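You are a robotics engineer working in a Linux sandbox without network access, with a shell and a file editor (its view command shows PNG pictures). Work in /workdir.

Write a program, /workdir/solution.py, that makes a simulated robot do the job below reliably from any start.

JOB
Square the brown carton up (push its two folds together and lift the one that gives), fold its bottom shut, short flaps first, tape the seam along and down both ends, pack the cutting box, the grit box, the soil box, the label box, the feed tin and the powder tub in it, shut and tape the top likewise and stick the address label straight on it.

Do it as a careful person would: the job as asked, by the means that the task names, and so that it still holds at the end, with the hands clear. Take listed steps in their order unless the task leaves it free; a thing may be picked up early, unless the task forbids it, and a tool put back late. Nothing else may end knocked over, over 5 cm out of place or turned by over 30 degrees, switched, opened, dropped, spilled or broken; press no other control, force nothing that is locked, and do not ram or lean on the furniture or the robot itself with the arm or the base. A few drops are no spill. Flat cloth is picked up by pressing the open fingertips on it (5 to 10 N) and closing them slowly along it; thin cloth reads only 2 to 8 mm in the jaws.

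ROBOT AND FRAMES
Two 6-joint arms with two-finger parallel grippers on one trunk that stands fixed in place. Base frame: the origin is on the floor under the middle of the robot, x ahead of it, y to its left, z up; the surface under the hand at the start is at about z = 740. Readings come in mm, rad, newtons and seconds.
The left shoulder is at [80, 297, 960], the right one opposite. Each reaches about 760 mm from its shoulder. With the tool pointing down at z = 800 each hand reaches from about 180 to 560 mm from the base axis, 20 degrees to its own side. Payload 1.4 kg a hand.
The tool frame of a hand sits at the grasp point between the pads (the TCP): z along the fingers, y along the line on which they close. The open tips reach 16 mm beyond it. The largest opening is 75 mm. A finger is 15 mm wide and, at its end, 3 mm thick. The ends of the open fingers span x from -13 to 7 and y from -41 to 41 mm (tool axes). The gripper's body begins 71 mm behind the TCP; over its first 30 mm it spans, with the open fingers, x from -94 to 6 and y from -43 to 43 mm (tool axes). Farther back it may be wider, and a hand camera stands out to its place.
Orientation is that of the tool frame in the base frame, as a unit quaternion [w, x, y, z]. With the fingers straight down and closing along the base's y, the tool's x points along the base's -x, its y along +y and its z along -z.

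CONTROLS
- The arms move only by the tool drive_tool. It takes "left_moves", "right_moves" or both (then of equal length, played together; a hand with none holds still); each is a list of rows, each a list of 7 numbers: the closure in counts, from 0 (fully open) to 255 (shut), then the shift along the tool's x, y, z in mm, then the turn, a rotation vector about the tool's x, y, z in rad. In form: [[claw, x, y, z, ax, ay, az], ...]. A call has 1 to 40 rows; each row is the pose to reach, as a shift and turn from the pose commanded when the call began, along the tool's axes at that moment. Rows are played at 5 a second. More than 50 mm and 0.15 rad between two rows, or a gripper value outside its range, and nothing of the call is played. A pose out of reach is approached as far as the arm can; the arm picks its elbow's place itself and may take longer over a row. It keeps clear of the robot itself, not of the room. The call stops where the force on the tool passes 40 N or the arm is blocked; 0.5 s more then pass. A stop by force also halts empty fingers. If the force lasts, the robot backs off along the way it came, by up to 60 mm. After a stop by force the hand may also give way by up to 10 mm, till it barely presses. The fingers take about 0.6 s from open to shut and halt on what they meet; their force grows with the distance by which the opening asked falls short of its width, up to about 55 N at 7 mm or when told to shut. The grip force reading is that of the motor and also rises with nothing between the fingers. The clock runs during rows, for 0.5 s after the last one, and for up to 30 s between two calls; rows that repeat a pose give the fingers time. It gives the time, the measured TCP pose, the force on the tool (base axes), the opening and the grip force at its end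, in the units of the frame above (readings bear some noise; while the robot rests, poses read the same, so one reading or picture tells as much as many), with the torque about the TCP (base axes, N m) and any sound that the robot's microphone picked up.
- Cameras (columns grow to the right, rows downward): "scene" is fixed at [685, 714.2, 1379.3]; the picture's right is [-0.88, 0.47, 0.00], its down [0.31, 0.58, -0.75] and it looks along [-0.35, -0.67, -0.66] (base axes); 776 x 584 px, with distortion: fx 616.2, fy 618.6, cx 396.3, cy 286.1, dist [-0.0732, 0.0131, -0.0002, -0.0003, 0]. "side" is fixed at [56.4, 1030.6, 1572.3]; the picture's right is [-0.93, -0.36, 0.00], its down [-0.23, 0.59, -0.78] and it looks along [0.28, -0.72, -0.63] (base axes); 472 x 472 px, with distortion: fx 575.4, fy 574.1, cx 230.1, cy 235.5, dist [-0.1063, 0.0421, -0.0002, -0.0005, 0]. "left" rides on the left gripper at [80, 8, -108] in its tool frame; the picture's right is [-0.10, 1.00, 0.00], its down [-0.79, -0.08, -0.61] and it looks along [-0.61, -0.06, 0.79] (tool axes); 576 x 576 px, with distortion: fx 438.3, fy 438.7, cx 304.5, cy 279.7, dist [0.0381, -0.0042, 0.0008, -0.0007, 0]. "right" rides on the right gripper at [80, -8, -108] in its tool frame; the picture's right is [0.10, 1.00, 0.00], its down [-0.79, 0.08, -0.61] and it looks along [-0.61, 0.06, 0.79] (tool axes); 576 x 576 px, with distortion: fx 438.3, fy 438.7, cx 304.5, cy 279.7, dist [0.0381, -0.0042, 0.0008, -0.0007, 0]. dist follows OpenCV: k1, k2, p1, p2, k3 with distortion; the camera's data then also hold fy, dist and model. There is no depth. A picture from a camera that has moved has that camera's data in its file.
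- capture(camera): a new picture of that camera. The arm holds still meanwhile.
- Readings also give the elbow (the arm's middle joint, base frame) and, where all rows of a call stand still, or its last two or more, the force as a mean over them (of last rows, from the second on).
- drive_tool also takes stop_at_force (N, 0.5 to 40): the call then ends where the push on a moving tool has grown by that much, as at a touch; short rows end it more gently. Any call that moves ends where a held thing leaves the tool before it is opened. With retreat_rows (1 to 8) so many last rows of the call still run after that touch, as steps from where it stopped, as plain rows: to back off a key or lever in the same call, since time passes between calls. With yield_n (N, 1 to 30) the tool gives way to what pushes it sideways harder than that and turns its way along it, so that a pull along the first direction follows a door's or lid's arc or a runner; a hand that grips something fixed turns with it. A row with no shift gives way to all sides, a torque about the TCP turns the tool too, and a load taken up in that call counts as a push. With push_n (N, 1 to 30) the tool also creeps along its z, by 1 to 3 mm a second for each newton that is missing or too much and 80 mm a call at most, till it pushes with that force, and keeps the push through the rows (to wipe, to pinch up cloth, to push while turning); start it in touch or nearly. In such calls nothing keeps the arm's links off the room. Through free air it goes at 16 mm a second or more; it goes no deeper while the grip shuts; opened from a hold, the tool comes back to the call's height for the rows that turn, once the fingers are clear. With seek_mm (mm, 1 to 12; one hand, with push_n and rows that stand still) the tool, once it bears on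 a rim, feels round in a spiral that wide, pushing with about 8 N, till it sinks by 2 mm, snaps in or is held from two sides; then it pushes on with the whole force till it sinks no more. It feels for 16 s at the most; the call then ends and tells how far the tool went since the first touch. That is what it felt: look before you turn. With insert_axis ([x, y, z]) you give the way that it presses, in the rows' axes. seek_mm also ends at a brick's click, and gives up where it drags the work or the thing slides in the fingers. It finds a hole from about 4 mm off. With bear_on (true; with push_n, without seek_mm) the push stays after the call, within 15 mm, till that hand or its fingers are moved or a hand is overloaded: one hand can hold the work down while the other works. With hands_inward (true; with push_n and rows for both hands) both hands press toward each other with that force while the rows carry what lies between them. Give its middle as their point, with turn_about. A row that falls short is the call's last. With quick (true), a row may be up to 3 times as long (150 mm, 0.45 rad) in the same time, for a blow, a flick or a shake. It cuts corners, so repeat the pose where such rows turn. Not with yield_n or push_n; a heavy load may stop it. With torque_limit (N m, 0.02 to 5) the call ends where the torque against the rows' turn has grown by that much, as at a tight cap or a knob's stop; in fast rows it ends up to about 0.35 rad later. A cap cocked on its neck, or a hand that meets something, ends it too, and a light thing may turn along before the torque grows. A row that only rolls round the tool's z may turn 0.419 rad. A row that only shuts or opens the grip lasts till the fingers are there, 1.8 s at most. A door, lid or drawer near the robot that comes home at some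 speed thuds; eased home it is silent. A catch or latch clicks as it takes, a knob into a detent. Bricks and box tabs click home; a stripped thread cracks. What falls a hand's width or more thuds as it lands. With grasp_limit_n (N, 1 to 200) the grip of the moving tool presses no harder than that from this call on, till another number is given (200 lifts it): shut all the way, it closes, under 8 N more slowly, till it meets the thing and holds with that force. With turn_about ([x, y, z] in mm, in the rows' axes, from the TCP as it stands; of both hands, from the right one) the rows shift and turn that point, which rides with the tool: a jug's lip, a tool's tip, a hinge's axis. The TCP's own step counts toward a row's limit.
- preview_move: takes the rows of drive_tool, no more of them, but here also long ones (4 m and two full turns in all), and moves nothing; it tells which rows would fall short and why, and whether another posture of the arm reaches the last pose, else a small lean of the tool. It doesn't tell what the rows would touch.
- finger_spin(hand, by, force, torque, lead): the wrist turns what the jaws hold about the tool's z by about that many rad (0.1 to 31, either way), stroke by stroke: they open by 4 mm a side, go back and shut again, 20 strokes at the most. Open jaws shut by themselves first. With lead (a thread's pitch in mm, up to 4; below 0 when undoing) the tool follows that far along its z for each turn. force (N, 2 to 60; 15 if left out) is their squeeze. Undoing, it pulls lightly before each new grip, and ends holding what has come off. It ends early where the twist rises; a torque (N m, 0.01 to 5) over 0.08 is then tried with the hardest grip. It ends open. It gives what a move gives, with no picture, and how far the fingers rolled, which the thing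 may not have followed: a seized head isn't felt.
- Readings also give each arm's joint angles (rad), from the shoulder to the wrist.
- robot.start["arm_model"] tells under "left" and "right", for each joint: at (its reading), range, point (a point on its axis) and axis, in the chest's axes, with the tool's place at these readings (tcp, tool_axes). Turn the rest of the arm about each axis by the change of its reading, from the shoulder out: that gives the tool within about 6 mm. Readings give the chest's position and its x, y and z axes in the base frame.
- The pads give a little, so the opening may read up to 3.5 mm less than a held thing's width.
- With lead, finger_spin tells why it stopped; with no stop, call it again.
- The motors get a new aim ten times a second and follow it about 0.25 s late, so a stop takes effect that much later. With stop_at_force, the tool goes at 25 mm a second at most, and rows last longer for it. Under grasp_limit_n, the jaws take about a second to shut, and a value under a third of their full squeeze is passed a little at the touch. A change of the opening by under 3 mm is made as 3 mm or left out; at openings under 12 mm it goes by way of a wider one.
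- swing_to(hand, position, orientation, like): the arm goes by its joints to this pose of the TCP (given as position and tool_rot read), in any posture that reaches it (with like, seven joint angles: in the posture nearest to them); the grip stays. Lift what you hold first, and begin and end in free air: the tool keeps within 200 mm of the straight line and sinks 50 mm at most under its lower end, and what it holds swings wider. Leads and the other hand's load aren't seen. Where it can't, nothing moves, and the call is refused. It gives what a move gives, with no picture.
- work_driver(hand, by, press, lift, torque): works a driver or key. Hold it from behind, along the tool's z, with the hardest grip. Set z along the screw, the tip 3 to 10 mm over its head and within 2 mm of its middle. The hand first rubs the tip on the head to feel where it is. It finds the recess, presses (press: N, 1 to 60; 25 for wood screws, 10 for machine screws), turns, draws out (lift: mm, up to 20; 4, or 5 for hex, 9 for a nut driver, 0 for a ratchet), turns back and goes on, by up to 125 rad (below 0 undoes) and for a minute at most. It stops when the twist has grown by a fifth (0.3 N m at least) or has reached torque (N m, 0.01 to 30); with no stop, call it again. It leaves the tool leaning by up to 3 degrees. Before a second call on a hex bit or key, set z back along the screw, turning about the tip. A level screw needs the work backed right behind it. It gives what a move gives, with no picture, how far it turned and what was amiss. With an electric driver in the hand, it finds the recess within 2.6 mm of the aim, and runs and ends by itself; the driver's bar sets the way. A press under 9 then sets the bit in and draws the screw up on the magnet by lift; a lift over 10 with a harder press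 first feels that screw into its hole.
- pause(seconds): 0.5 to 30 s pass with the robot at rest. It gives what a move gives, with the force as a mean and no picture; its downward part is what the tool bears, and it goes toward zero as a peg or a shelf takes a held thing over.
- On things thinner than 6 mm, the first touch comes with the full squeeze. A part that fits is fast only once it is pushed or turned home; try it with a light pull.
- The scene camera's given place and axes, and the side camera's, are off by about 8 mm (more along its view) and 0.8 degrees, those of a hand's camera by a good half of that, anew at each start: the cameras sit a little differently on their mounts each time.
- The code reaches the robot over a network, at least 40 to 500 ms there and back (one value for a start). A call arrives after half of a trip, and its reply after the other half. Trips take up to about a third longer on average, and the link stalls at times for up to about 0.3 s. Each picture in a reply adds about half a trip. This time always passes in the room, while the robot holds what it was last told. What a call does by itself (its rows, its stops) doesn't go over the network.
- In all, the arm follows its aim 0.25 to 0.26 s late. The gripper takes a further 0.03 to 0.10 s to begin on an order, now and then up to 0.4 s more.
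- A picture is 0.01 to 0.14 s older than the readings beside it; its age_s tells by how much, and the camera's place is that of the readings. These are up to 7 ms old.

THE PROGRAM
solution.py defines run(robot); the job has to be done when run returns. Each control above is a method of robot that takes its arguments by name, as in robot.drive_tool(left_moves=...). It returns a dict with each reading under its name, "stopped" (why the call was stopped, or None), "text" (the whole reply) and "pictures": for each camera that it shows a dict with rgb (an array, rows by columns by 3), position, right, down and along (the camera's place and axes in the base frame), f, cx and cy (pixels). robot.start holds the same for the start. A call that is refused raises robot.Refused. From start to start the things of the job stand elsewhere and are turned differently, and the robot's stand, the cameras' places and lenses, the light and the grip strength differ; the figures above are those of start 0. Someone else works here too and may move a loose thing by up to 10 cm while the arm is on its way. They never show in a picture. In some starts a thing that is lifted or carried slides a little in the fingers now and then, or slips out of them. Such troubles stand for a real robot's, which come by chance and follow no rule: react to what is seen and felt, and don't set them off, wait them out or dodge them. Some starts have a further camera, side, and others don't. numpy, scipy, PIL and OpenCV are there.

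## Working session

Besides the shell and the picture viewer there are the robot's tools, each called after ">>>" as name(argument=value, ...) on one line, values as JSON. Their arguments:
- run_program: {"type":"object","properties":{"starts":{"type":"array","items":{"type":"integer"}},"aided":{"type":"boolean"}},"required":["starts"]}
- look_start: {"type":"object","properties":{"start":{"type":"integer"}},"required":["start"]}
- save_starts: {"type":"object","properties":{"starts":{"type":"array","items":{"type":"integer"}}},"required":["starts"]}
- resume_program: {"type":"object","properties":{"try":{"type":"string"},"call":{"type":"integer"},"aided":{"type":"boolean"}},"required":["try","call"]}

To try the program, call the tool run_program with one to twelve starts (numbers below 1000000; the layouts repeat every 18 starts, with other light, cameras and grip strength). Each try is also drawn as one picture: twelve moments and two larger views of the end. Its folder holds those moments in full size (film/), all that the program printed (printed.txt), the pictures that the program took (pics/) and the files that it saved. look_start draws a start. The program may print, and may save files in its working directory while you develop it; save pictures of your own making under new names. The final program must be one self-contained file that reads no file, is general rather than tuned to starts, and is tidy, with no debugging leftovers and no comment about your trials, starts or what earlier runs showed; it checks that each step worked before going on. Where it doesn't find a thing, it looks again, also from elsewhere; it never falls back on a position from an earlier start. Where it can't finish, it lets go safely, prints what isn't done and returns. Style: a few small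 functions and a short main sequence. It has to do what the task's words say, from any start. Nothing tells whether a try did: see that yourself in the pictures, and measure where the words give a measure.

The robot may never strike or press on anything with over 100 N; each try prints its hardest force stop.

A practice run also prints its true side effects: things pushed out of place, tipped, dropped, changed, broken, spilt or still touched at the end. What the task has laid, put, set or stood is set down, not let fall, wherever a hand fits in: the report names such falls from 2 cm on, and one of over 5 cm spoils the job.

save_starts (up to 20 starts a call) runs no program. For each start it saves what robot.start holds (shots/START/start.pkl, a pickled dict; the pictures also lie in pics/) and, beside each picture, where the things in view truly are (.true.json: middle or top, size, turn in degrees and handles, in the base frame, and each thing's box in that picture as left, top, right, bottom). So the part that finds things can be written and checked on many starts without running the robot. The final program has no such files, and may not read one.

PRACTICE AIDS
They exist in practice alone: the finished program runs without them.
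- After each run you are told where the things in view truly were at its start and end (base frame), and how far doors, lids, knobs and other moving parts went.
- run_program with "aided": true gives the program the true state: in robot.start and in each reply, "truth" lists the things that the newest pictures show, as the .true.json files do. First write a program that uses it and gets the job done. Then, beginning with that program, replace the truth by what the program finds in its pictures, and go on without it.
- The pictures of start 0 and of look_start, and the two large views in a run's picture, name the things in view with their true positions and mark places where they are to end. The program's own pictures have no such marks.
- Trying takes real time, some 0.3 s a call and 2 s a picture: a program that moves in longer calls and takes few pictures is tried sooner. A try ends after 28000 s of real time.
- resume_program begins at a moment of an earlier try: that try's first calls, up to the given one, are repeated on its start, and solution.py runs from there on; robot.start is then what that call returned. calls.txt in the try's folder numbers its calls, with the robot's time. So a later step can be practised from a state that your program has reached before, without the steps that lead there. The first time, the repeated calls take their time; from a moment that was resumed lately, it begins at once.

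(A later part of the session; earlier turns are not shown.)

```bash
cd /workdir; cat src/e_see.py
```

```text
# ---------------------------------------------------------------- finding things by the outlines of their colours

# Hue, and the range of saturation over which a pixel comes to count as this colour.
TINTS = {'card': (-55, .06, .3), 'tape': (-54, .42, .56), 'gun': (-146, .1, .4), 'soil box': (-46, .25, .65), 'feed tin': (-79, .2, .7),
         'powder tub': (19, .1, .4), 'label box': (139, .1, .35), 'cutting box': (-124, .1, .45)}


@functools.lru_cache(32)
def shades(shot):
    """Each pixel's hue, saturation and brightness, freed of the camera's colour cast, and whether it is hidden."""
    logs = np.log(cv2.GaussianBlur(shot.rgb, (0, 0), .7).astype(np.float32) + 8)
    tint = logs[..., ::2] - logs[..., 1:2]
    for radius in (.3, .2):
        some = tint[::4, ::4].reshape(-1, 2)
        tint -= np.median(some[norm(some) <= max(radius, np.percentile(norm(some), 5))], axis=0)
    return (*np.float16([heading(tint), norm(tint), logs.mean(2) - 5]), shot.clear() == 0)


@functools.lru_cache(56)
def colour_map(shot, colour):
    """How much each pixel is of a colour, from 0 to 1; for white and grey, its brightness."""
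    hue, chroma, light = np.float32(shades(shot)[:3])
    if colour in TINTS:
        middle, low, high = TINTS[colour]
        return np.clip((chroma - low) / (high - low), 0, 1) * np.clip(2 - np.abs(hue - middle) / 11, 0, 1)
    return (light - chroma) / .6 if colour == 'white' else np.where(chroma < .25, light / .6, np.nan)


def outline(colour, T, size, count=3):
    """Points round a rectangle or, for one size, a disc in the xy plane of T, and their outward directions."""
    if len(size) == 1:
        outs = times(turn(Z, np.arange(0, 360, 90 / count)), X)
        points = outs * size[0] / 2
    else:
        outs = np.repeat([X, Y, -X, -Y], count, 0)
        points = (outs + np.tile(np.linspace(-.8, .8, count), 4)[:, None] * np.cross(Z, outs)) * (*size, 0) / 2
    back = ori(T).swapaxes(-1, -2)
    return colour, points @ back + pos(T)[..., None, :], outs @ back


def contrast(shots, outlines, gap):
    """For each of a batch of models the sum of the colour steps across its outlines, and how many were in view."""
    total = seen = 0
    for colour, points, outs in outlines:
        pairs = np.stack([points - gap * outs, points + gap * outs]).astype(np.float32)
        for shot in shots:
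            sharp = colour_map(shot, colour)
            soft = cv2.GaussianBlur(sharp, (0, 0), np.clip(.35 * gap * shot.K[0, 0] / norm(points[0, 0] - pos(shot.T)), .5, 8))
            soft[shades(shot)[3]] = np.nan
            pixels = shot.project(pairs).reshape(2 * len(points), -1, 2)
            inner, outer = cv2.remap(soft, pixels, None, cv2.INTER_LINEAR, borderValue=np.nan).reshape(pairs.shape[:-1])
            total, seen = total + np.nansum(np.clip(inner - outer, -1, 1), 1), seen + np.isfinite(inner - outer).sum(1)
    return total, seen


def fit(shots, model, guess, spread, step, gaps=(12, 7, 4, 2.5, 1.6), doubt=np.inf):
    """The numbers within `spread` of a guess for which a model's outlines fit best, and the mean colour step there.

    `step` is the change of each number that moves the outlines by about 1 mm.
    """
    random, guess, spread, step = np.random.default_rng(0), A(guess, float), A(spread, float), A(step, float)
    count = int(np.clip(np.prod(1 + 1.6 * spread / (gaps[0] * step)), 300, 15000))
    tries = np.vstack([guess, guess + spread * random.uniform(-1, 1, (count, len(guess)))])
    for gap in np.repeat(gaps, 2):
        total, seen = contrast(shots, model(tries), gap)
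        score = total - ((tries - guess) / doubt) ** 2 @ np.ones(len(guess))
        order, leaders = np.argsort(-score), []
        while len(order) and len(leaders) < gap:
            kin = norm((tries[order] - tries[order[0]]) / step) < 2.5 * gap
            leaders.append(tries[order[kin][:4]].mean(0))
            order = order[~kin]
        best = score.argmax()
        tries = np.repeat(leaders, 400 // len(leaders), 0)
        tries = np.vstack([leaders, tries + .45 * gap * step * (spread > 0) * random.normal(size=tries.shape)])
    return tries[0], total[best] / (seen[best] + 10)


def flat_pose(numbers, height):
    """Level frames from rows of x, y and heading."""
    return pose(numbers[..., :3] * (1, 1, 0) + height * Z, turn(Z, numbers[..., 2]))


GUN, FEEDER = 'tape gun', 'label feeder'
SIZES = {'powder tub': (43, 43, 40), 'label box': (90, 34, 24), 'feed tin': (51, 51, 38), 'soil box': (90, 54, 40),
         'cutting box': (105, 44, 40), 'grit box': (85, 52, 38), GUN: (307, 125, 58), FEEDER: (142, 120, 75)}
LABEL, LABEL_AT = A([114., 76]), pose((-14, 0, 37.5))


def thing(name, T):
    return Record(name=name, **vars(box(T, SIZES[name])))


def thing_outlines(name, T):
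    length, width, height = SIZES[name]
    top = moved(T, height / 2 * Z)
    if name == FEEDER:
        return [outline('white', T @ LABEL_AT, LABEL, 4)]
    if name == GUN:
        roll, handle = T @ pose((37.5, 7.5, 22)), T @ pose((-88.5, -17.5, 0))
        return [outline('gun', roll, (73,)), outline('card', roll, (106,))] + [outline('gun', moved(handle, up * Z), (126, 22), 5) for up in (-13, 13)]
    if length == width:
        return [outline(name, moved(top, -down * Z), (length,)) for down in (0, 10)]
    if name not in TINTS:
        return [outline('grey', top, (length - 8, .78 * width))]
    return [outline('white', top, (length - 8, .78 * width))] + [outline(name, moved(top, -down * Z), (length, width)) for down in (0, height)]


def fit_thing(shots, name, guess, spread):
    """The thing as it is seen on the table, given how far its x, y and heading may be from a guess; None if it is not seen."""
    length, width, height = SIZES[name]
    numbers, quality = fit(shots, lambda n: thing_outlines(name, flat_pose(n, TABLE + height / 2)),
                           guess, A(spread) * (1, 1, length > width), (1, 1, 140 / length))
    note('thing', name, numbers, quality, shots)  # DEV
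    return thing(name, flat_pose(numbers, TABLE + height / 2)) if quality > (.1 if name == GUN else .16) else None


def refit(shots, item):
    guess = (*pos(item.T)[:2], heading(item.T[:3, 0]))
    return fit_thing(shots, item.name, guess, (115, 115, 45 if item.name in (GUN, FEEDER) else 90))


def carton_outlines(carton):
    return [outline('card', b.T @ pose(R=axes(X, Y)), 2 * b.half[1:]) for b in carton.panels()]


def resting(carton):
    """The carton raised or lowered on to the table."""
    lowest = np.min([b.T[..., 2, 3] - np.abs(b.T[..., 2, :3]) @ b.half for b in carton.panels()], axis=0)
    return carton.but(T=moved(carton.T, (TABLE - lowest)[..., None] * Z))


def fit_carton(shots, cartons, shift=110, swing=30, corner=0, flaps=0):
    """The carton as it is seen, given the states it may be in and how far its place, heading, corner and flaps may differ; or None."""
    def attempt(carton):
        def varied(n):
            T = pose(n[..., :3] * (1, 1, 0), turn(Z, n[..., 2]) @ ori(carton.T))
            return resting(Carton(T, np.maximum(2, n[..., 3]), n[..., 4:]))

        def model(n):
            return carton_outlines(varied(n))
        upper = (np.arange(8) < 4) == (carton.T[2, 2] > 0)
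        guess, spread = np.r_[pos(carton.T)[:2], 0, carton.corner, carton.flaps], np.r_[shift, shift, swing, corner, flaps * upper]
        step = np.r_[1, 1, .45, .5, [.8] * 8]
        rough = fit(shots, model, guess, spread * (np.arange(12) < 3), step, (18, 10))[0]
        numbers, quality = fit(shots, model, rough, np.r_[8 + corner, 8 + corner, 4, spread[3:]], step, (7, 4, 2.5, 1.6),
                               np.r_[[np.inf] * 3, spread[3:] + 1])
        return varied(numbers), quality
    found, quality = max(map(attempt, cartons), key=lambda result: result[1])
    note('carton', found, cartons[0], quality, shots)  # DEV
    return found if quality > .06 else None


def find_board(points):
    """The sloping board, from the features that lie above the other things."""
    high = points[(points[:, 2] > TABLE + 50) & (points[:, 0] > 450)]
    back = high[:, 0] - (high[:, 2] - 873) * np.tan(np.radians(28))
    on = np.abs(back - np.median(back)) < 20
    if on.sum() < 10:
        raise Failed('the board is not seen')
    slope, at = np.polyfit(high[on, 1], back[on], 1)
    low, top = high[on, 1].min(), high[on, 1].max()
    face = pose((at + slope * (low + top) / 2, (low + top) / 2, 873), turn(Z, -np.degrees(slope)) @ turn(Y, 28.))
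    return box(face @ pose(30 * X), (60, max(430, 840 - (top - low)), 304))


class Scene:
    """Where the things are, as last seen."""

    def __init__(self, board):
        self.board, self.things, self.packed, self.carton = board, {}, [], None

    def room(self, *but):
        return [self.board] + [item for name, item in self.things.items() if name not in but]

    def boxes(self, *but):
        return self.room(*but) + (self.carton.panels() if self.carton else [])

    def on_table(self, points):
        """How far points lie inside the part of the table that the things' first places show to be there."""
        return np.minimum(points[..., 0] - self.near, self.left - points[..., 1])


def seek(rig, scene, what, target, finder, shots=(), arms=None, distance=480):
    """Looks at a place, and again from elsewhere, until the finder sees its thing in the pictures."""
    found, shots = shots and finder(shots), list(shots)
    for bearing in (45, -10, 80):
        if found:
            return found
        for arm in rig.arms if arms is None else arms:
            shots.append(look(rig, arm, target, distance, scene.boxes(), -bearing * arm.side))
        shots += [rig.shoot(name) for name in rig.fixed]
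        found = finder(shots)
    if not found:
        raise Failed(f'the {what} is not seen')
    return found


def see_thing(rig, scene, name):
    item = scene.things[name]
    arm = rig.left if item.T[1, 3] > -60 else rig.right
    scene.things[name] = seek(rig, scene, name, pos(item.T), lambda shots: refit(shots, item), arms=[arm], distance=360)
    return scene.things[name]


def see_carton(rig, scene, expected=None, arms=None, **doubts):
    """Finds the carton anew; the first of the expected states is the likely one."""
    expected = expected or [scene.carton]
    scene.carton = expected[0]
    scene.carton = seek(rig, scene, 'carton', pos(scene.carton.T), lambda shots: fit_carton(shots, expected, **doubts), arms=arms)
    return scene.carton


def find_things(rig):
    """Calibrates the arms and cameras and finds everything on the table."""
    shots = survey(rig)
    scene = Scene(find_board(calibrate(rig, shots)))
    for arm in rig.arms:
        arm.aim = arm.T
    regions = {GUN: ((470, -420, 5), (170, 170, 35)), FEEDER: ((690, -260, 0), (180, 200, 40))}
    for name in SIZES:
        guess, spread = regions.get(name, ((480, 200, 0), (320, 300, 90)))
        scene.things[name] = seek(rig, scene, name, A([*guess[:2], TABLE]), lambda s: fit_thing(s, name, guess, spread), shots)
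    flat = lying(A([430, 90, TABLE + CARD]), -Y, 2.)
    scene.carton = seek(rig, scene, 'carton', pos(flat.T), lambda s: fit_carton(s, [flat], 190, 35), shots)
    points = np.vstack([apply(item.T, rim(item.half)) for item in scene.things.values()])
    scene.near, scene.left = min(points[:, 0].min(), scene.carton.T[0, 3] - 120), points[:, 1].max()
    return scene
```

```bash
cd /workdir; cat src/f_square.py src/g_turn.py
```

```text
# ---------------------------------------------------------------- squaring up

TIP_CORNERS = A([(x, y, 16) for x in (-8, 6) for y in (-3, 3)], float)


def lying(fold, across, corner):
    """The carton on its long wall with its left fold at `fold`, opened to `corner`."""
    R = axes(np.cross(across, Z), across)
    return Carton(pose(fold + R @ (LENGTH / 2 * X + WIDTH / 2 * A([cos(corner), sin(corner), 0])), R), corner)


def folds(carton):
    """The left and the right fold of a lying carton."""
    half = LENGTH / 2 * X + WIDTH / 2 * A([cos(carton.corner), sin(carton.corner), 0])
    return apply(carton.T, -half), apply(carton.T, half)


def leading_edge(R, way):
    """The point of the shut fingertips that is foremost along a way."""
    ahead = TIP_CORNERS @ times(R.swapaxes(-1, -2), way)[..., None]
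    weights = np.exp(2 * (ahead - ahead.max(-2, keepdims=True)))
    return (weights * TIP_CORNERS).sum(-2) / weights.sum(-2)


def fingertip_path(rig, arm, stages, stiffness=1., partner=None, turns=ORIENTATIONS):
    """Poses for the shut fingertips through stages of (place, force, boxes, cost of each orientation)."""
    costs = []
    for i, (place, force, boxes, liking) in enumerate(stages):
        liking = liking + np.zeros(len(turns))
        cost, fair = liking + 100., liking < 25
        poses = placed(place, turns[fair], leading_edge(turns[fair], unit(force)))
        cost[fair] = liking[fair] + rig.strain(arm, poses, boxes, force, 0, False if partner is None else partner[i], TIP)
        costs.append(cost)
    turns, worst = smoothest(turns, costs, stiffness)
    note('cost', 'tip', worst)  # DEV
    return placed(A([s[0] for s in stages]), turns, leading_edge(turns, unit(A([s[1] for s in stages]))))


def pointing(direction, slack):
    return (angle(ORIENTATIONS[:, :, 2], direction) / slack) ** 2


def poking(way, height):
    """How ill each orientation suits a poke at a height, with the fingertips on the table."""
    edge = times(ORIENTATIONS, leading_edge(ORIENTATIONS, way))
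    rise = edge[:, 2] - (ORIENTATIONS[:, 2] @ TIP_CORNERS.T).min(-1)
    behind = edge @ way - (way @ ORIENTATIONS @ A([(x, y, 0) for x in (-17, 6) for y in (-6, 6)]).T).max(-1)
    return ((rise - height) / .7) ** 2 + np.maximum(0, 4 - behind) ** 2


def level_jaws(closing, leans):
    """Orientations that point down, close along the given level directions and lean round them."""
    closing = np.reshape(closing, (-1, 1, 3))
    z = times(rot(np.radians(leans)[:, None] * closing), -Z)
    return np.concatenate([axes(z, np.cross(way * closing, z)).reshape(-1, 3, 3) for way in (1, -1)])


def crowding(frames, points, room, need):
    """How badly points that ride on each of the frames lack free room round them."""
    low = apply(frames[:, None], A(points, float)) * (1, 1, 0) + (TABLE + 20) * Z
    return (np.maximum(0, need - clearance(low, room, table=False).min(1)) / 5) ** 2


def elbow_room(scene, room):
    """A place near the flat carton's own that is handy for the arms and leaves room at its folds."""
    flat, steps = scene.carton, A(list(itertools.product(range(-130, 91, 10), range(-180, 91, 10), range(-12, 33, 4))), float)
    frames = pose(pos(flat.T) + steps * (1, 1, 0), turn(Z, steps[:, 2]) @ ori(flat.T))
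    x, y, yaw = frames[:, 0, 3], frames[:, 1, 3], heading(-frames[:, :3, 2])
    cost = norm(steps / (60, 60, 15)) + (np.maximum(0, np.abs(x - 395) - 25) / 35) ** 2 + (np.maximum(0, np.abs(y + 155) - 20) / 18) ** 2
    cost += (np.maximum(0, np.abs(yaw + 3) - 5) / 6) ** 2 + (np.maximum(0, 85 - scene.on_table(pos(frames))) / 8) ** 2
    edge = rim(A([205, 137]))[:, [0, 2, 1]]
    best = np.argsort(cost)[:1500]
    cost, frames = cost[best], frames[best]
    cost += crowding(frames, edge, room, 16) + crowding(between(flat.T, frames, np.full(len(best), .5)), edge, room, 4)
    cost += crowding(frames, [(a, 0, b) for a in (-225, 225) for b in (-30, 0, 30)], room, 28)
    return flat.but(T=frames[cost.argmin()])


def drag(rig, flat, goal, room):
    """Slides the flat carton with two spread fingertips on its middle."""
    arm, boxes = rig.right, room + flat.panels()
    frames = between(flat.T, goal.T, (0, .5, 1))
    turns = level_jaws(times(turn(Z, np.arange(-60, 61, 20)), flat.T[:3, 0] * (1, 1, 0)), np.arange(-30, 31, 10))
    paths = frames[:, None] @ inv(flat.T) @ placed(pos(flat.T) * (1, 1, 0) + (TABLE + 13) * Z, turns, TIP)
    costs = sum(rig.strain(arm, T, room, -10 * Z, 70, point=TIP) for T in paths) + (angle(turns[:, :, 2], -Z) / 30) ** 2
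    path = paths[:, costs.argmin()]
    arm.width, arm.point = 70, TIP
    rig.travel(arm, moved(path[0], 25 * Z), boxes)
    pull = 4 * unit(pos(goal.T) - pos(flat.T)) - 10 * Z
    rig.move({arm: path[[0, 0, 1, 2, 2]]}, {arm: [0 * Z, -10 * Z, pull, pull, 0 * Z]}, speed=50)
    rig.move({arm: moved(path[2], 40 * Z)})


JAWS = 58.


def pocket(carton):
    """The right hand's pose at the right fold: one pad behind it and, once it has risen, the other fingertip on the upper wall."""
    across, corner = carton.T[:3, 0], carton.corner
    lean = np.interp(corner, (45, 80), (18, 25))
    drop = np.interp(corner, (6, 22), (9, JAWS * sin(lean)))
    back = np.tan(np.radians(min(lean, 90 - corner)))
    tip = folds(carton)[1] + (CARD - drop) * Z + (CARD * sin(corner) - drop * back) * across
    return placed(tip, axes(-sin(lean) * across - cos(lean) * Z, np.cross(across, Z)), (-1, -JAWS / 2, 16))


def touch_table(rig, paths):
    """Lowers the fingertips from just over the table until they bear on it; tells how far below their aims that was."""
    rig.settle(*paths, within=1.5, tries=2)
    rig.move(paths, dict.fromkeys(paths, -3 * Z), speed=25, rest=2)
    return [arm.aim[2, 3] - arm.T[2, 3] for arm in paths]


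def on_table(T, width):
    """The pose lowered or raised until the fingertips just touch the table."""
    corners = TIP_CORNERS + np.sign(TIP_CORNERS) * Y * width / 2
    return moved(T, (TABLE - apply(T, corners)[:, 2].min()) * Z)


def opening_plan(rig, carton, room, squeeze):
    """The carton's stages from its present corner to past square, and each hand's poses and forces."""
    left, right = rig.arms
    across, steps = carton.T[:3, 0], A([2, 6, 11, 20, 34, 48, 62, 75, 88, 100])
    corners = np.r_[carton.corner, steps[steps > carton.corner + 3]]
    stages = [lying(folds(carton)[0] - 5 * across, across, c) for c in corners]
    near, far = np.moveaxis(A([folds(c) for c in stages]), 1, 0)
    push, hold = (np.interp(corners, steps, table)[:, None] for table in
                  ((squeeze, squeeze, 16, 11, 9, 7, 6, 5, 4, 3), (0, 0, 0, 0, 1, 2, 3, 4, 5, 7)))
    push = push * unit(near - far) - hold * times(turn(-np.cross(Z, across), corners), across)
    resist = -(push @ across)[:, None] * across - np.interp(corners, (11, 34), (7, 3))[:, None] * Z
    stop = fingertip_path(rig, left, [(near[0], resist[0], room + stages[k].panels(), poking(across, 3.5)) for k in (0, -1)], 1000)[0]
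    left.width, left.point, right.width, right.point = 0, leading_edge(ori(stop), across), JAWS, TIP
    lifted = A([pocket(c) for c in stages])
    lifted[0] = on_table(lifted[0], JAWS) if carton.corner < 4 else lifted[0]
    return stages, {left: A([on_table(stop, 0)] * len(stages)), right: lifted}, {left: resist, right: push}


def at_stage(table, index):
    return {arm: rows[index] for arm, rows in table.items()}


def meet_folds(rig, carton, paths, boxes):
    """Sets the fingertips down beside both folds and brings them in touch; corrects the paths by where the table is felt."""
    left, right = rig.arms
    across = carton.T[:3, 0]
    downs = {left: moved(paths[left][0], -3 * across), right: moved(paths[right][0], 14 * across)}
    for arm, T in downs.items():
        rig.travel(arm, moved(T, 30 * Z), boxes)
    rig.move({arm: moved(T, 9 * Z) for arm, T in downs.items()}, speed=60)
    low = rig.arms if carton.corner < 4 else [left]
    for arm, depth in zip(low, touch_table(rig, {arm: moved(downs[arm], -2 * Z) for arm in low})):
        paths[arm] = moved(paths[arm], (-2 - depth + 1.5 * (arm is right)) * Z)
    rig.move({right: moved(paths[right][0], 13 * across)}, {right: 0 * Z}, speed=20)
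    rig.settle(right, tries=2)
    rig.move(at_stage(paths, 0), {left: 2 * across - 3 * Z, right: -2 * across}, speed=25)


def shove(rig, carton, distance):
    """While the right hand holds the carton open, the left comes off the table and pushes it to the right."""
    left, right = rig.arms
    across = carton.T[:3, 0]
    steps = A([(-12, 1), (-16, 22), (-6, 22), (distance - 6, 22)])
    rig.move({right: right.aim, left: left.aim}, {right: -8 * Z, left: 0 * Z})
    rig.move({left: moved(left.aim, steps[:, :1] * across + steps[:, 1:] * Z), right: moved(right.aim, A([[0], [0], [0], [distance]]) * across)},
             {left: A([[0], [0], [0], [3]]) * across}, speed=50)
    rig.move({left: moved(left.aim, 30 * Z - 50 * across), right: right.aim}, {left: 0 * Z, right: -10 * Z - across}, speed=70)
    return carton.but(T=moved(carton.T, distance * across))


def open_up(rig, carton, room, squeeze):
    """Pushes the folds together and lifts the right one until the carton is past square. Gives None if it does not follow."""
    left, right = rig.arms
    stages, paths, forces = opening_plan(rig, carton, room, squeeze)
    across, done = carton.T[:3, 0], 0
    meet_folds(rig, carton, paths, room + carton.panels())
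    for corner in (carton.corner, 34, 62, 88, 100):
        upto = sum(c.corner <= corner for c in stages)
        if upto > done:
            stopped = rig.move(at_stage(paths, slice(done, upto)), at_stage(forces, slice(done, upto)), speed=30 if corner < 40 else 50)
            ahead, done = (apply(right.T, TIP) - apply(right.aim, TIP)) @ unit(forces[right][upto - 1]), upto
            note('ahead', corner, ahead)  # DEV
            if stopped or abs(ahead) > 26:
                if ahead < 0:
                    rig.move(at_stage(paths, np.arange(done)[::-1]), {arm: 5 * unit(f[0]) for arm, f in forces.items()}, speed=60)
                rig.move({arm: moved(arm.aim, A([[0], [50]]) * Z - 20 * arm.side * across) for arm in rig.arms}, dict.fromkeys(rig.arms, 0 * Z), speed=60)
                return None
    opened = shove(rig, stages[-1], np.clip(stages[-1].T[1, 3] + 125, 0, 120))
    rig.travel(left, moved(left.aim, 130 * Z - 110 * across - 40 * X), room + opened.panels())
    return opened


def set_creases(rig, carton, room, seconds):
    """With the right fold between the fingers, leans the carton well past square, holds it there and lets it spring back."""
    arm = rig.right
    start, across = folds(carton)[0], unit(carton.T[:3, 0] * [1, 1, 0])
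    stages = [lying(start, across, c) for c in np.r_[np.linspace(carton.corner, 135, 4), np.linspace(135, 91, 4)[1:]]]
    forces = -A([9, 8, 6, 4, 3, 2, 0])[:, None] * Z
    path = A([pocket(c) for c in stages])
    if not arm.force.any():
        arm.width, arm.point = JAWS, TIP
        rig.travel(arm, moved(path[0], 20 * (across + Z)), room + carton.panels())
        rig.move({arm: path[0]}, speed=40)
    rig.move({arm: path[:4]}, {arm: forces[:4]}, speed=60)
    rig.wait(seconds)
    rig.move({arm: path[4:]}, {arm: forces[4:]}, speed=60)
    rig.move({arm: moved(path[-1], A([12 * Z + 8 * across, 45 * (Z + across)]))})
    return stages[-1].but(corner=90.)


def lay_ready(rig, scene):
    """Drags the flat carton to where the hands can get at its folds."""
    for _ in range(3):
        goal = elbow_room(scene, scene.room())
        if norm(pos(goal.T) - pos(scene.carton.T)) < 25 and apart(ori(goal.T), ori(scene.carton.T)) < 6:
            return
        drag(rig, scene.carton, goal, scene.room())
        see_carton(rig, scene, [goal])


def see_lying(rig, scene, likely):
    """The lying carton, whether it has stayed open or sunk back."""
    fold, across = folds(scene.carton)[0], scene.carton.T[:3, 0]
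    return see_carton(rig, scene, [likely, lying(fold, across, 10.), lying(fold, across, 45.)], corner=20)


def square_up(rig, scene):
    see_carton(rig, scene)
    for squeeze in (20, 24, 27, 27, 30, 30, 30):
        carton = scene.carton
        if carton.corner < 4:
            lay_ready(rig, scene)
        opened = carton if carton.corner > 79 else open_up(rig, scene.carton, scene.room(), squeeze)
        if opened:
            scene.carton = set_creases(rig, opened, scene.room(), np.clip((90 - carton.corner) / 3, .5, 4))
        if see_lying(rig, scene, scene.carton.but(corner=85.) if opened else scene.carton).corner > 86:
            return
    raise Failed('the carton does not stay square')

# ---------------------------------------------------------------- turning the carton between both hands

def work_spot(scene, room):
    """A level frame, y along the seam, where the carton stands free and the hands reach it well."""
    spots = A(list(itertools.product(range(372, 443, 10), range(-100, 1, 10), range(130, 147, 4))), float)
    frames = pose(spots * (1, 1, 0), turn(Z, spots[:, 2] - 90))
    cost = norm((spots - (412, -60, 138)) / (15, 25, 5)) ** 2 + crowding(frames, rim(A([90, 125])), room, 35) / 3
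    cost += crowding(frames, [(a, b, 0) for a in (-25, 25) for b in (-160, 150)], room, 22) / 3
    return frames[(cost + (np.maximum(0, 105 - scene.on_table(pos(frames))) / 8) ** 2).argmin()]


def somersault(carton, place, degrees):
    """Stages from a carton on the table to one turned head over heels that stands at a place (a level frame, y along the seam)."""
    stages = [carton]
    level = pose(pos(carton.T), axes(Z, np.cross(carton.T[:3, 0] * np.sign(carton.T[1, 0]), Z)))
    own = ori(level).T @ ori(carton.T)
    parts = np.linspace(0, 1, int(abs(degrees) / 22) + 1)
    for part, lift in [(p, 28) for p in parts] + [(1, -1)]:
        frame = between(level, place, part)
        now = carton.but(T=pose(pos(frame) * (1, 1, 0), ori(frame) @ turn(Y, part * degrees) @ own))
        lowest = min(b.T[2, 3] - np.abs(b.T[2, :3]) @ b.half for b in now.panels())
        stages.append(now.but(T=moved(now.T, (TABLE + lift - lowest) * Z)))
    return stages


def level_frame(carton):
    """The frame on the table under the carton whose y runs along the seam."""
    return pose(pos(carton.T) * (1, 1, 0), axes(Z, np.cross(seam_of(carton), Z)))


def end_paths(rig, frames, room):
    """Paths and directions for shut fingertips that bear on both end walls, on the y axis of each frame."""
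    paths, ways = {}, {}
    for arm in rig.arms:
        ways[arm] = -arm.side * frames[:, :3, 1]
        places = pos(frames) - (LENGTH / 2 + CARD) * ways[arm]
        stages = [(p, 14 * w, room + [box(T, (380, LENGTH + 2 * CARD, 380))], pointing(w, 40)) for p, w, T in zip(places, ways[arm], frames)]
        paths[arm] = fingertip_path(rig, arm, stages, 8)
    return paths, ways


def squeeze(rig, paths, ways, boxes, force=14):
    for arm, path in paths.items():
        arm.width, arm.point = 0, TIP
        rig.travel(arm, moved(path[0], -22 * ways[arm][0]), boxes)
    rig.move({arm: moved(path[0], -7 * ways[arm][0]) for arm, path in paths.items()}, speed=50)
    rig.settle(*rig.arms, within=1.5, tries=2)
    rig.move(at_stage(paths, [0, 0]), {arm: [0 * Z, force * way[0]] for arm, way in ways.items()}, speed=30, rest=2)


def let_go(rig, paths, ways):
    rig.move({arm: [path[-1], moved(path[-1], 25 * (Z - ways[arm][-1]))] for arm, path in paths.items()}, dict.fromkeys(paths, 0 * Z), speed=60)


def slide(rig, carton, place, room):
    """Slides the standing carton to a place, between the fingertips of both hands."""
    frames = between(level_frame(carton), place, (0, .5, 1))
    paths, ways = end_paths(rig, moved(frames, min(carton.T[2, 3] + 15, TABLE + 115) * Z), room)
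    squeeze(rig, paths, ways, room + carton.panels(), 9)
    rig.move(paths, {arm: 9 * way for arm, way in ways.items()}, speed=60)
    rig.settle(*rig.arms, within=3, tries=2)
    let_go(rig, paths, ways)
    return carton.but(T=place @ inv(frames[0]) @ carton.T)


def turn_over(rig, carton, place, room):
    """Holds the carton off its middle, so that it swings on its side as it is lifted, and rolls it on over its bottom edge."""
    plan = A([(0, -66, 108, 0), (.2, -50, 150, 0), (.5, -30, 196, 0), (.5, -26, 167, 3), (.5, 20, 173, 3), (.6, 90, 158, 2), (.8, 85, 120, 0), (1, 66, 80, 0)])
    frames = between(level_frame(carton), place, plan[:, 0])
    paths, ways = end_paths(rig, frames @ pose(plan[:, 1:2] * X + (TABLE + plan[:, 2:3]) * Z), room)
    forces = {arm: 14 * way - plan[:, 3:] * Z for arm, way in ways.items()}
    squeeze(rig, paths, ways, room + carton.panels())
    for i in range(1, len(plan)):
        rig.move(at_stage(paths, i), at_stage(forces, i), speed=50)
    let_go(rig, paths, ways)
    return resting(carton.but(T=place @ pose(R=turn(Y, 180.)) @ inv(frames[0]) @ carton.T))


def stand_up(rig, carton, place, room):
    """Pinches the upper flap at its left edge, with the right hand as a stop across from it, and stands the tube on end."""
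    left, right = rig.arms
    stages = somersault(carton, place, 90)
    k = 1 if carton.T[2, 1] > 0 else 3
    F = carton.flap(k)
    side = np.sign(F[1, 1])
    choices = A(list(itertools.product((50, 58, 66), range(-20, 21, 10), (0, 6, 12))), float)
    tilts = np.r_[1, np.linspace(1, 0, len(stages) - 2), 0]
    paths = A([c.flap(k) @ pose(side * (LENGTH / 2 - 11) * Y + choices[:, :1] * Z, turn(X, side * choices[:, 1])
                                @ turn(Z, -side * tilt * choices[:, 2]) @ axes(-side * Y, -Z)) for c, tilt in zip(stages, tilts)])
    costs = A([rig.strain(left, T, room, width=26, partner=False, point=np.zeros(3)) for T in (*paths, paths[0] @ pose(-35 * Z))])
    best = (costs.max(0) + norm((choices - (66, 0, 0)) / (16, 20, 9)) ** 2).argmin()
    path, way = paths[:, best], -side * F[:3, 1]
    note('cost', 'pinch', costs[:, best].max())  # DEV
    edge = apply(F, (-10, -side * (LENGTH / 2 + 2), 55))
    stop = fingertip_path(rig, right, [(edge, 0 * Z, room + carton.panels(), pointing(-Z, 20))])[0]
    left.width, left.point, right.width, right.point = 26, np.zeros(3), 0, TIP
    rig.travel(right, moved(stop, 18 * way), room + carton.panels())
    rig.travel(left, moved(path[0], -45 * way), room + carton.panels())
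    rig.move({left: moved(path[0], -38 * way), right: moved(stop, 4 * way)}, speed=40)
    rig.settle(left, right, within=1.5, tries=2)
    rig.move({left: path[0], right: stop}, {left: 5 * way, right: -5 * way}, speed=35)
    rig.grip(left, 0)
    rig.move({left: path[0], right: moved(stop, 50 * way + 20 * Z)}, {left: 0 * Z, right: 0 * Z})
    park(rig, right, room + carton.panels())
    left.weight, left.centre = 1.3, apply(inv(path[0]), pos(carton.T))
    for i in range(1, len(stages) - 1):
        rig.move({left: path[i]}, speed=100)
    left.weight = 0
    rig.move({left: path[-1]}, speed=40, rest=2)
    rig.grip(left, 26)
    rig.move({left: moved(path[-1], -45 * path[-1][:3, 2])}, speed=60)
    return resting(stages[-1])


def bring(rig, scene, place, within):
    """Slides the standing carton until it is near enough to a place."""
    for _ in range(3):
        now = level_frame(scene.carton)
        if norm(pos(now) - pos(place)) < within and apart(ori(now), ori(place)) < within / 3:
            return
        see_carton(rig, scene, [slide(rig, scene.carton, place, scene.room())], shift=60)


def stand_on_end(rig, scene):
    see_carton(rig, scene, [stand_up(rig, scene.carton, scene.spot, scene.room())], corner=8, flaps=15)


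def turn_upright(rig, scene):
    see_carton(rig, scene, [turn_over(rig, scene.carton, scene.spot, scene.room())], flaps=25)
```

```bash
cd /workdir; cat src/h_shut.py src/i_tape.py src/l_job.py
```

```text
# ---------------------------------------------------------------- folding an end shut

SHANK = A([(x, side * np.interp(d, (0, 16, 36, 51), (3, 6, 9, 15)), 16 - d) for d in range(0, 52, 4) for side in (-1, 1)
           for x in (6, np.interp(d, (0, 16, 36, 51), (-8, -17, -30, -48)))]) - TIP


def flap_stages(arm, carton, ks, k, plan, room, turns=ORIENTATIONS):
    """Stages for a fingertip on flap k while the flaps ks follow a plan of (bend, distance from the crease, force, offset)."""
    stages = []
    for bend, radius, force, offset in plan:
        now = carton.folded({j: bend for j in ks})
        F = now.flap(k)
        place = apply(F, (CARD / 2, offset * np.sign(F[1, 1]), radius))
        out, _, up = np.moveaxis(ori(F).T @ turns @ SHANK.T, 1, 0)
        sunk = np.where(up < FLAP - radius + 4, -out, 0).max(1)
        frames = links(arm.hand, joints(arm.hand, placed(place, turns, TIP))[0])
        creep = 1000 * (torques(frames, place, F[:3, 0]) * torques(frames, place, F[:3, 2])) @ (1 / STIFFNESS + GIVE)
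        liking = (np.maximum(0, sunk - 5) / 2) ** 2 + (angle(turns[:, :, 2], -F[:3, 0] - .5 * Z) / 60) ** 2 + (creep / 1.2) ** 2
        stages.append((place, -(force + .01) * F[:3, 0], room + now.panels(), liking))
    return stages


def close_in(rig, paths, stages):
    """Brings shut fingertips to the start of their paths, last from outside and above."""
    for arm, path in paths.items():
        arm.width, arm.point = 0, TIP
        rig.travel(arm, moved(path[0], 15 * Z - 18 * unit(stages[arm][1][1])), stages[arm][0][2])
    rig.move({arm: path[0] for arm, path in paths.items()}, speed=60)
    rig.settle(*paths, within=2.5, tries=2)


def press_along(rig, paths, stages, steps):
    """Takes the fingertips through these of their stages, pressing harder where one falls behind."""
    extra = dict.fromkeys(paths, 0)
    for i in steps:
        forces = {arm: stages[arm][i][1] + extra[arm] * unit(stages[arm][i][1]) for arm in paths}
        rig.move(at_stage(paths, i), forces, speed=60)
        for arm in paths:
            lag = (apply(arm.aim, TIP) - apply(arm.T, TIP)) @ unit(forces[arm]) - 5
            extra[arm] = np.clip(extra[arm] + .2 * lag, 0, 9)


def seam_of(carton):
    """The level direction of the seam, toward the left."""
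    return unit(carton.T[:3, 0] * (1, 1, 0)) * np.sign(carton.T[1, 0])


def upper_flaps(carton):
    """The numbers of the upper end's flaps: the short ones left and right, the long ones near and far."""
    end = 0 if carton.T[2, 2] > 0 else 4
    return ([end + k for k in ((0, 2) if carton.T[1, 0] > 0 else (2, 0))],
            [end + k for k in ((3, 1) if carton.T[0, 1] > 0 else (1, 3))])


def fold_short_flaps(rig, carton, room, bend):
    """Both hands press the short flaps in past flat and hold them there until the creases have set."""
    ks = upper_flaps(carton)[0]
    plan = [(carton.flaps[ks].min() - 12, 72, 0, 0), (0, 72, 2, 0), (20, 72, 4, 0), (45, 70, 4, 0), (70, 66, 5, 0), (95, 62, 5, 0)]
    plan = plan[:1] + [p for p in plan[1:] if p[0] > plan[0][0] + 10] + [((95 + bend) / 2, 58, 4, 0), (bend, 54, 3.5, 0)]
    stages = {arm: flap_stages(arm, carton, ks, k, plan, room) for arm, k in zip(rig.arms, ks)}
    paths = {}
    for arm in rig.arms * 2:
        paths[arm] = fingertip_path(rig, arm, stages[arm], partner=paths.get(rig.other(arm)))
    close_in(rig, paths, stages)
    press_along(rig, paths, stages, range(1, len(plan)))
    rig.wait(5)
    back = [i for i, p in enumerate(plan[:-1]) if p[0] > 50][::-1]
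    rig.move({arm: paths[arm][back] for arm in rig.arms}, {arm: 0 * Z for arm in rig.arms}, speed=80)
    rig.move({arm: moved(arm.aim, 70 * Z) for arm in rig.arms})
    return carton.folded({k: bend - 50 for k in ks})


def bridge(carton):
    """The left hand laid along the far side of the seam, so that it holds both short flaps down."""
    seam = seam_of(carton)
    tip = pos(carton.T) - 74 * seam + 34 * np.cross(seam, Z) + (HEIGHT / 2 - 14) * Z
    return placed(tip, axes(-sin(51) * seam - cos(51) * Z, -Z), (6, 0, 16))


def long_flap_paths(rig, carton, room, bridged):
    """Stages and paths of the right hand on the near flap and of the left, with its jaws level and across the seam, on the far one."""
    (left, right), ks = rig.arms, upper_flaps(carton)[1]
    plan = [(*p, 30) for p in ((-16, 72, 0), (0, 72, 2), (20, 72, 5), (45, 71, 6), (68, 68, 6), (90, 64, 7))]
    turns = level_jaws(times(turn(Z, A([45, 60, 75, 90, 105, 120, 135])), seam_of(carton)), np.arange(-50, 51, 10))
    stages = {left: flap_stages(left, carton, ks, ks[1], plan, room, turns), right: flap_stages(right, carton, ks, ks[0], plan, room)}
    paths = {left: fingertip_path(rig, left, stages[left], 3, None, turns)}
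    beside = [bridge(carton)] * 4 + list(paths[left][4:]) if bridged else paths[left]
    paths[right] = fingertip_path(rig, right, stages[right], partner=beside)
    paths[left] = fingertip_path(rig, left, stages[left], 3, paths[right], turns)
    return stages, paths


def fold_long_flaps(rig, carton, room, bridged):
    """Both hands fold the long flaps; then the left spreads its fingers over the seam and holds them alone."""
    left, right = rig.arms
    left.width = right.width = 0
    stages, paths = long_flap_paths(rig, carton, room, bridged)
    if bridged:
        over = bridge(carton)
        close_in(rig, {right: paths[right]}, stages)
        rig.travel(left, moved(over, 70 * Z), room + carton.panels())
        rig.settle(left, within=2, tries=2)
        rig.move({left: over}, {left: -3 * Z}, speed=50)
        press_along(rig, {right: paths[right]}, stages, (1, 2, 3))
        rig.move({left: moved(over, 110 * Z)}, {left: 0 * Z})
        close_in(rig, {left: paths[left]}, stages)
        press_along(rig, {left: paths[left]}, stages, (1, 2, 3))
    else:
        close_in(rig, paths, stages)
        press_along(rig, paths, stages, (1, 2, 3))
    press_along(rig, paths, stages, (4, 5))
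    seam = seam_of(carton)
    across = np.cross(seam, Z) * np.sign((pos(left.aim) - pos(right.aim)) @ np.cross(seam, Z))
    rig.move({left: left.aim, right: [right.aim] + [moved(right.aim, -70 * seam)] * 2},
             {left: -10 * Z, right: [-5 * Z, -5 * Z - 3 * seam, -10 * Z]}, speed=60)
    closing = left.aim[:3, 1] * np.sign(left.aim[:3, 1] @ across)
    width = 48 / (closing @ across)
    over = moved(left.aim, -width / 2 * closing)
    rig.move({left: [left.aim, over, over]}, {left: [-4 * Z, -4 * Z - 3 * across, -16 * Z]}, speed=40, widths={left: [0, width, width]})
    rig.move({right: [right.aim, moved(right.aim, 30 * Z - 40 * right.aim[:3, 2])]}, {right: 0 * Z})
    return carton.folded({k: 90 for pair in upper_flaps(carton) for k in pair})


# ---------------------------------------------------------------- the tape gun
# Its frame lies in its middle: x from the handle toward the roller, y toward the roll and the blade, z along the roller.

ROLLER, ROLLER_AT, HANDLE = 12., A([141.5, -50.5, 0]), 23.
GUN_WEIGHT, GUN_BALANCE = 4.7, A([26.5, -2.5, 0])
GUN_BALLS = A([(141.5, -50.5, z, 13) for z in (-17, 17)] + [(39.5 + 28 * cos(a), 7.5 + 28 * sin(a), 0, 33) for a in range(0, 360, 60)]
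              + [(106.5, -38.5, 0, 28)] + [(x, -17.5, 0, 18) for x in (-88, -114, -140)])
TAPING_GRIP = pose((-45.5, -17.5, -2), turn(Y, -10) @ axes(-Z, X))
SHIFTING_GRIPS = pose((-63.5, -17.5, -2), turn(Y, np.arange(0, -50, -8)) @ DOWN)


def take_gun(rig, scene, grip):
    arm = rig.right
    for _ in range(4):
        if grasp(rig, scene, arm, GUN, grip, HANDLE, 200):
            arm.load = list(np.c_[apply(inv(grip), GUN_BALLS[:, :3]), GUN_BALLS[:, 3]])
            arm.weight, arm.centre = GUN_WEIGHT, apply(inv(grip), GUN_BALANCE)
            return rig.move({arm: moved(arm.aim, 25 * Z)}, speed=60)
    raise Failed('the tape gun cannot be taken')


def leave_gun(rig, scene, place, grip):
    arm, at = rig.right, place @ grip
    arm.point = np.zeros(3)
    rig.travel(arm, moved(at, 25 * Z), scene.boxes(GUN), speed=130)
    rig.move({arm: moved(at, 3 * Z)}, speed=60)
    arm.weight, arm.load = 0, []
    rig.move({arm: moved(at, -Z)}, speed=30, rest=2)
    rig.grip(arm, 60)
    rig.move({arm: moved(at, -60 * at[:3, 2])})
    scene.things[GUN].T = place


def handy_place(rig, scene, zone):
    """A place outside the zone where the gun lies so that the hand can take it for taping."""
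    gun, room = scene.things[GUN], scene.room(GUN)
    places = flat_pose(A(list(itertools.product(range(300, 561, 20), range(-580, -379, 20), range(10, 81, 5))), float), gun.T[2, 3])
    free = (clearance(apply(places[:, None], GUN_BALLS[:, :3]), room + zone, table=False) - GUN_BALLS[:, 3]).min(1)
    cost = (np.maximum(0, 20 - free) / 6) ** 2 + norm(pos(places) - pos(gun.T)) / 60 + apart(ori(places), ori(gun.T)) / 50
    cost += (np.maximum(0, 45 - scene.on_table(apply(places, pos(TAPING_GRIP)))) / 8) ** 2
    for grip in (TAPING_GRIP, SHIFTING_GRIPS[2]):
        cost += rig.strain(rig.right, places @ grip, room, width=60, partner=False, point=np.zeros(3))
    note('cost', 'handy', cost.min())  # DEV
    return places[cost.argmin()]


def shift_gun(rig, scene, place):
    for _ in range(3):
        poses = moved(A([scene.things[GUN].T, place])[:, None] @ SHIFTING_GRIPS, A([0, 55])[:, None, None, None] * Z)
        costs = reach_costs(rig, rig.right, poses, scene.boxes(GUN), 60).max((0, 1)) + np.arange(len(SHIFTING_GRIPS)) / 3
        note('cost', 'gun', costs.min(), costs.argmin())  # DEV
        take_gun(rig, scene, SHIFTING_GRIPS[costs.argmin()])
        leave_gun(rig, scene, place, SHIFTING_GRIPS[costs.argmin()])
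        now = see_thing(rig, scene, GUN).T
        if norm(pos(now) - pos(place)) < 20 and apart(ori(now), ori(place)) < 10:
            return
    raise Failed('the tape gun does not come to its place')


END, TOP, PRESS = LENGTH / 2 + CARD + ROLLER, HEIGHT / 2 + CARD / 2, 6.


def roller_path(carton, plan):
    """Hand poses and forces for a plan of (roller's place along the seam, its height over the top, gun's slope, press along, press down)."""
    way, (run, rise, slope, along, down) = seam_of(carton), A(plan, float).T[..., None]
    places = pos(carton.T) + run * way + (TOP + ROLLER + rise) * Z
    return pose(places, axes(np.cross(Z, way), -cos(slope) * way - sin(slope) * Z)) @ pose(-ROLLER_AT) @ TAPING_GRIP, along * way - down * Z


def tape_seam(rig, carton, room):
    """Rolls tape up the right end, along the seam and down the left end, while the left hand steadies the carton."""
    left, right = rig.arms
    way, boxes = seam_of(carton), room + carton.panels()
    far, top = np.cross(way, Z), pos(carton.T) + TOP * Z

    def roll(*plan):
        for T, force in zip(*roller_path(carton, plan)):
            rig.move({right: T}, {right: force}, speed=45)

    right.point = apply(inv(TAPING_GRIP), ROLLER_AT)
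    slope = min((36, 42, 48), key=lambda b: b / 10 + rig.strain(right, roller_path(carton, [(END, -57, b, 0, 0)])[0], room, partner=False)[0])
    rig.travel(right, roller_path(carton, [(-END - 20, -57, 84, 0, 0)])[0][0], boxes)
    rig.settle(right, within=2, tries=2)
    roll((-END - 2, -57, 84, 0, 0), (-END, -57, 84, PRESS, 0), (-END, -24, 84, PRESS, 0), (-END - 4, -24, 82, 0, 0),
         (-END - 3, 5, 80, 0, 0), (-END + 22, 4, 78, 0, 0), (-END + 22, 0, 78, 0, PRESS), (-40, 0, 65, 0, PRESS))
    passing = roller_path(carton, [(-40, 0, 65, 0, 0), (30, 0, slope + 10, 0, 0), (80, 0, slope, 0, 0), (END, 4, slope, 0, 0), (END + 12, -57, slope, 0, 0)])[0]
    stages = [(top + 45 * way + 52 * far, -15 * Z, boxes, pointing(-Z, 35))] * len(passing)
    aside = fingertip_path(rig, left, stages, 1000, passing)[0]
    rig.move({left: [left.aim, moved(left.aim, 20 * Z)]}, {left: 0 * Z})
    left.width = 0
    rig.travel(left, moved(aside, 20 * Z), boxes)
    rig.move({left: [aside, aside]}, {left: [0 * Z, -16 * Z]}, speed=60)
    roll((30, 0, slope + 10, 0, PRESS), (80, 0, slope, 0, PRESS), (END - 22, 0, slope, 0, PRESS))
    roll((END - 22, 4, slope, 0, 0), (END + 5, 5, slope, 0, 0), (END + 5, -26, slope, 0, 0), (END, -26, slope, -PRESS, 0),
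         (END, -57, slope, -PRESS, 0), (END + 12, -57, slope, 0, 0))
    rig.move({left: [left.aim, moved(left.aim, 30 * Z + 60 * far)]}, {left: 0 * Z})
    roll((END + 20, -40, 60, 0, 0), (END + 20, 60, 65, 0, 0))


def shut_end(rig, scene, bend):
    """Folds the upper end, short flaps first, and tapes it."""
    bring(rig, scene, scene.spot, 22)
    carton = fold_short_flaps(rig, scene.carton, scene.room(), bend)
    carton = see_carton(rig, scene, [carton], shift=60, corner=4, flaps=20)
    carton = fold_long_flaps(rig, carton, scene.room(), bool(scene.packed))
    carton = see_carton(rig, scene, [carton], [rig.right], shift=40)
    take_gun(rig, scene, TAPING_GRIP)
    tape_seam(rig, carton, scene.room(GUN))
    park(rig, rig.left, scene.boxes(GUN))
    leave_gun(rig, scene, scene.things[GUN].T, TAPING_GRIP)
    see_carton(rig, scene, shift=60, flaps=10)


def shut_bottom(rig, scene):
    shut_end(rig, scene, 150)


def shut_top(rig, scene):
    shut_end(rig, scene, 122)


# ---------------------------------------------------------------- the job

STEPS = (make_room, square_up, stand_on_end, shut_bottom, turn_upright, pack, shut_top, put_gun_back, label_carton)


def clear_hands(rig, scene):
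    for arm in rig.arms:
        park(rig, arm, scene.boxes())


def run(robot):
    rig = Rig(robot)
    scene = find_things(rig)
    for step in STEPS:
        step(rig, scene)
    clear_hands(rig, scene)
```

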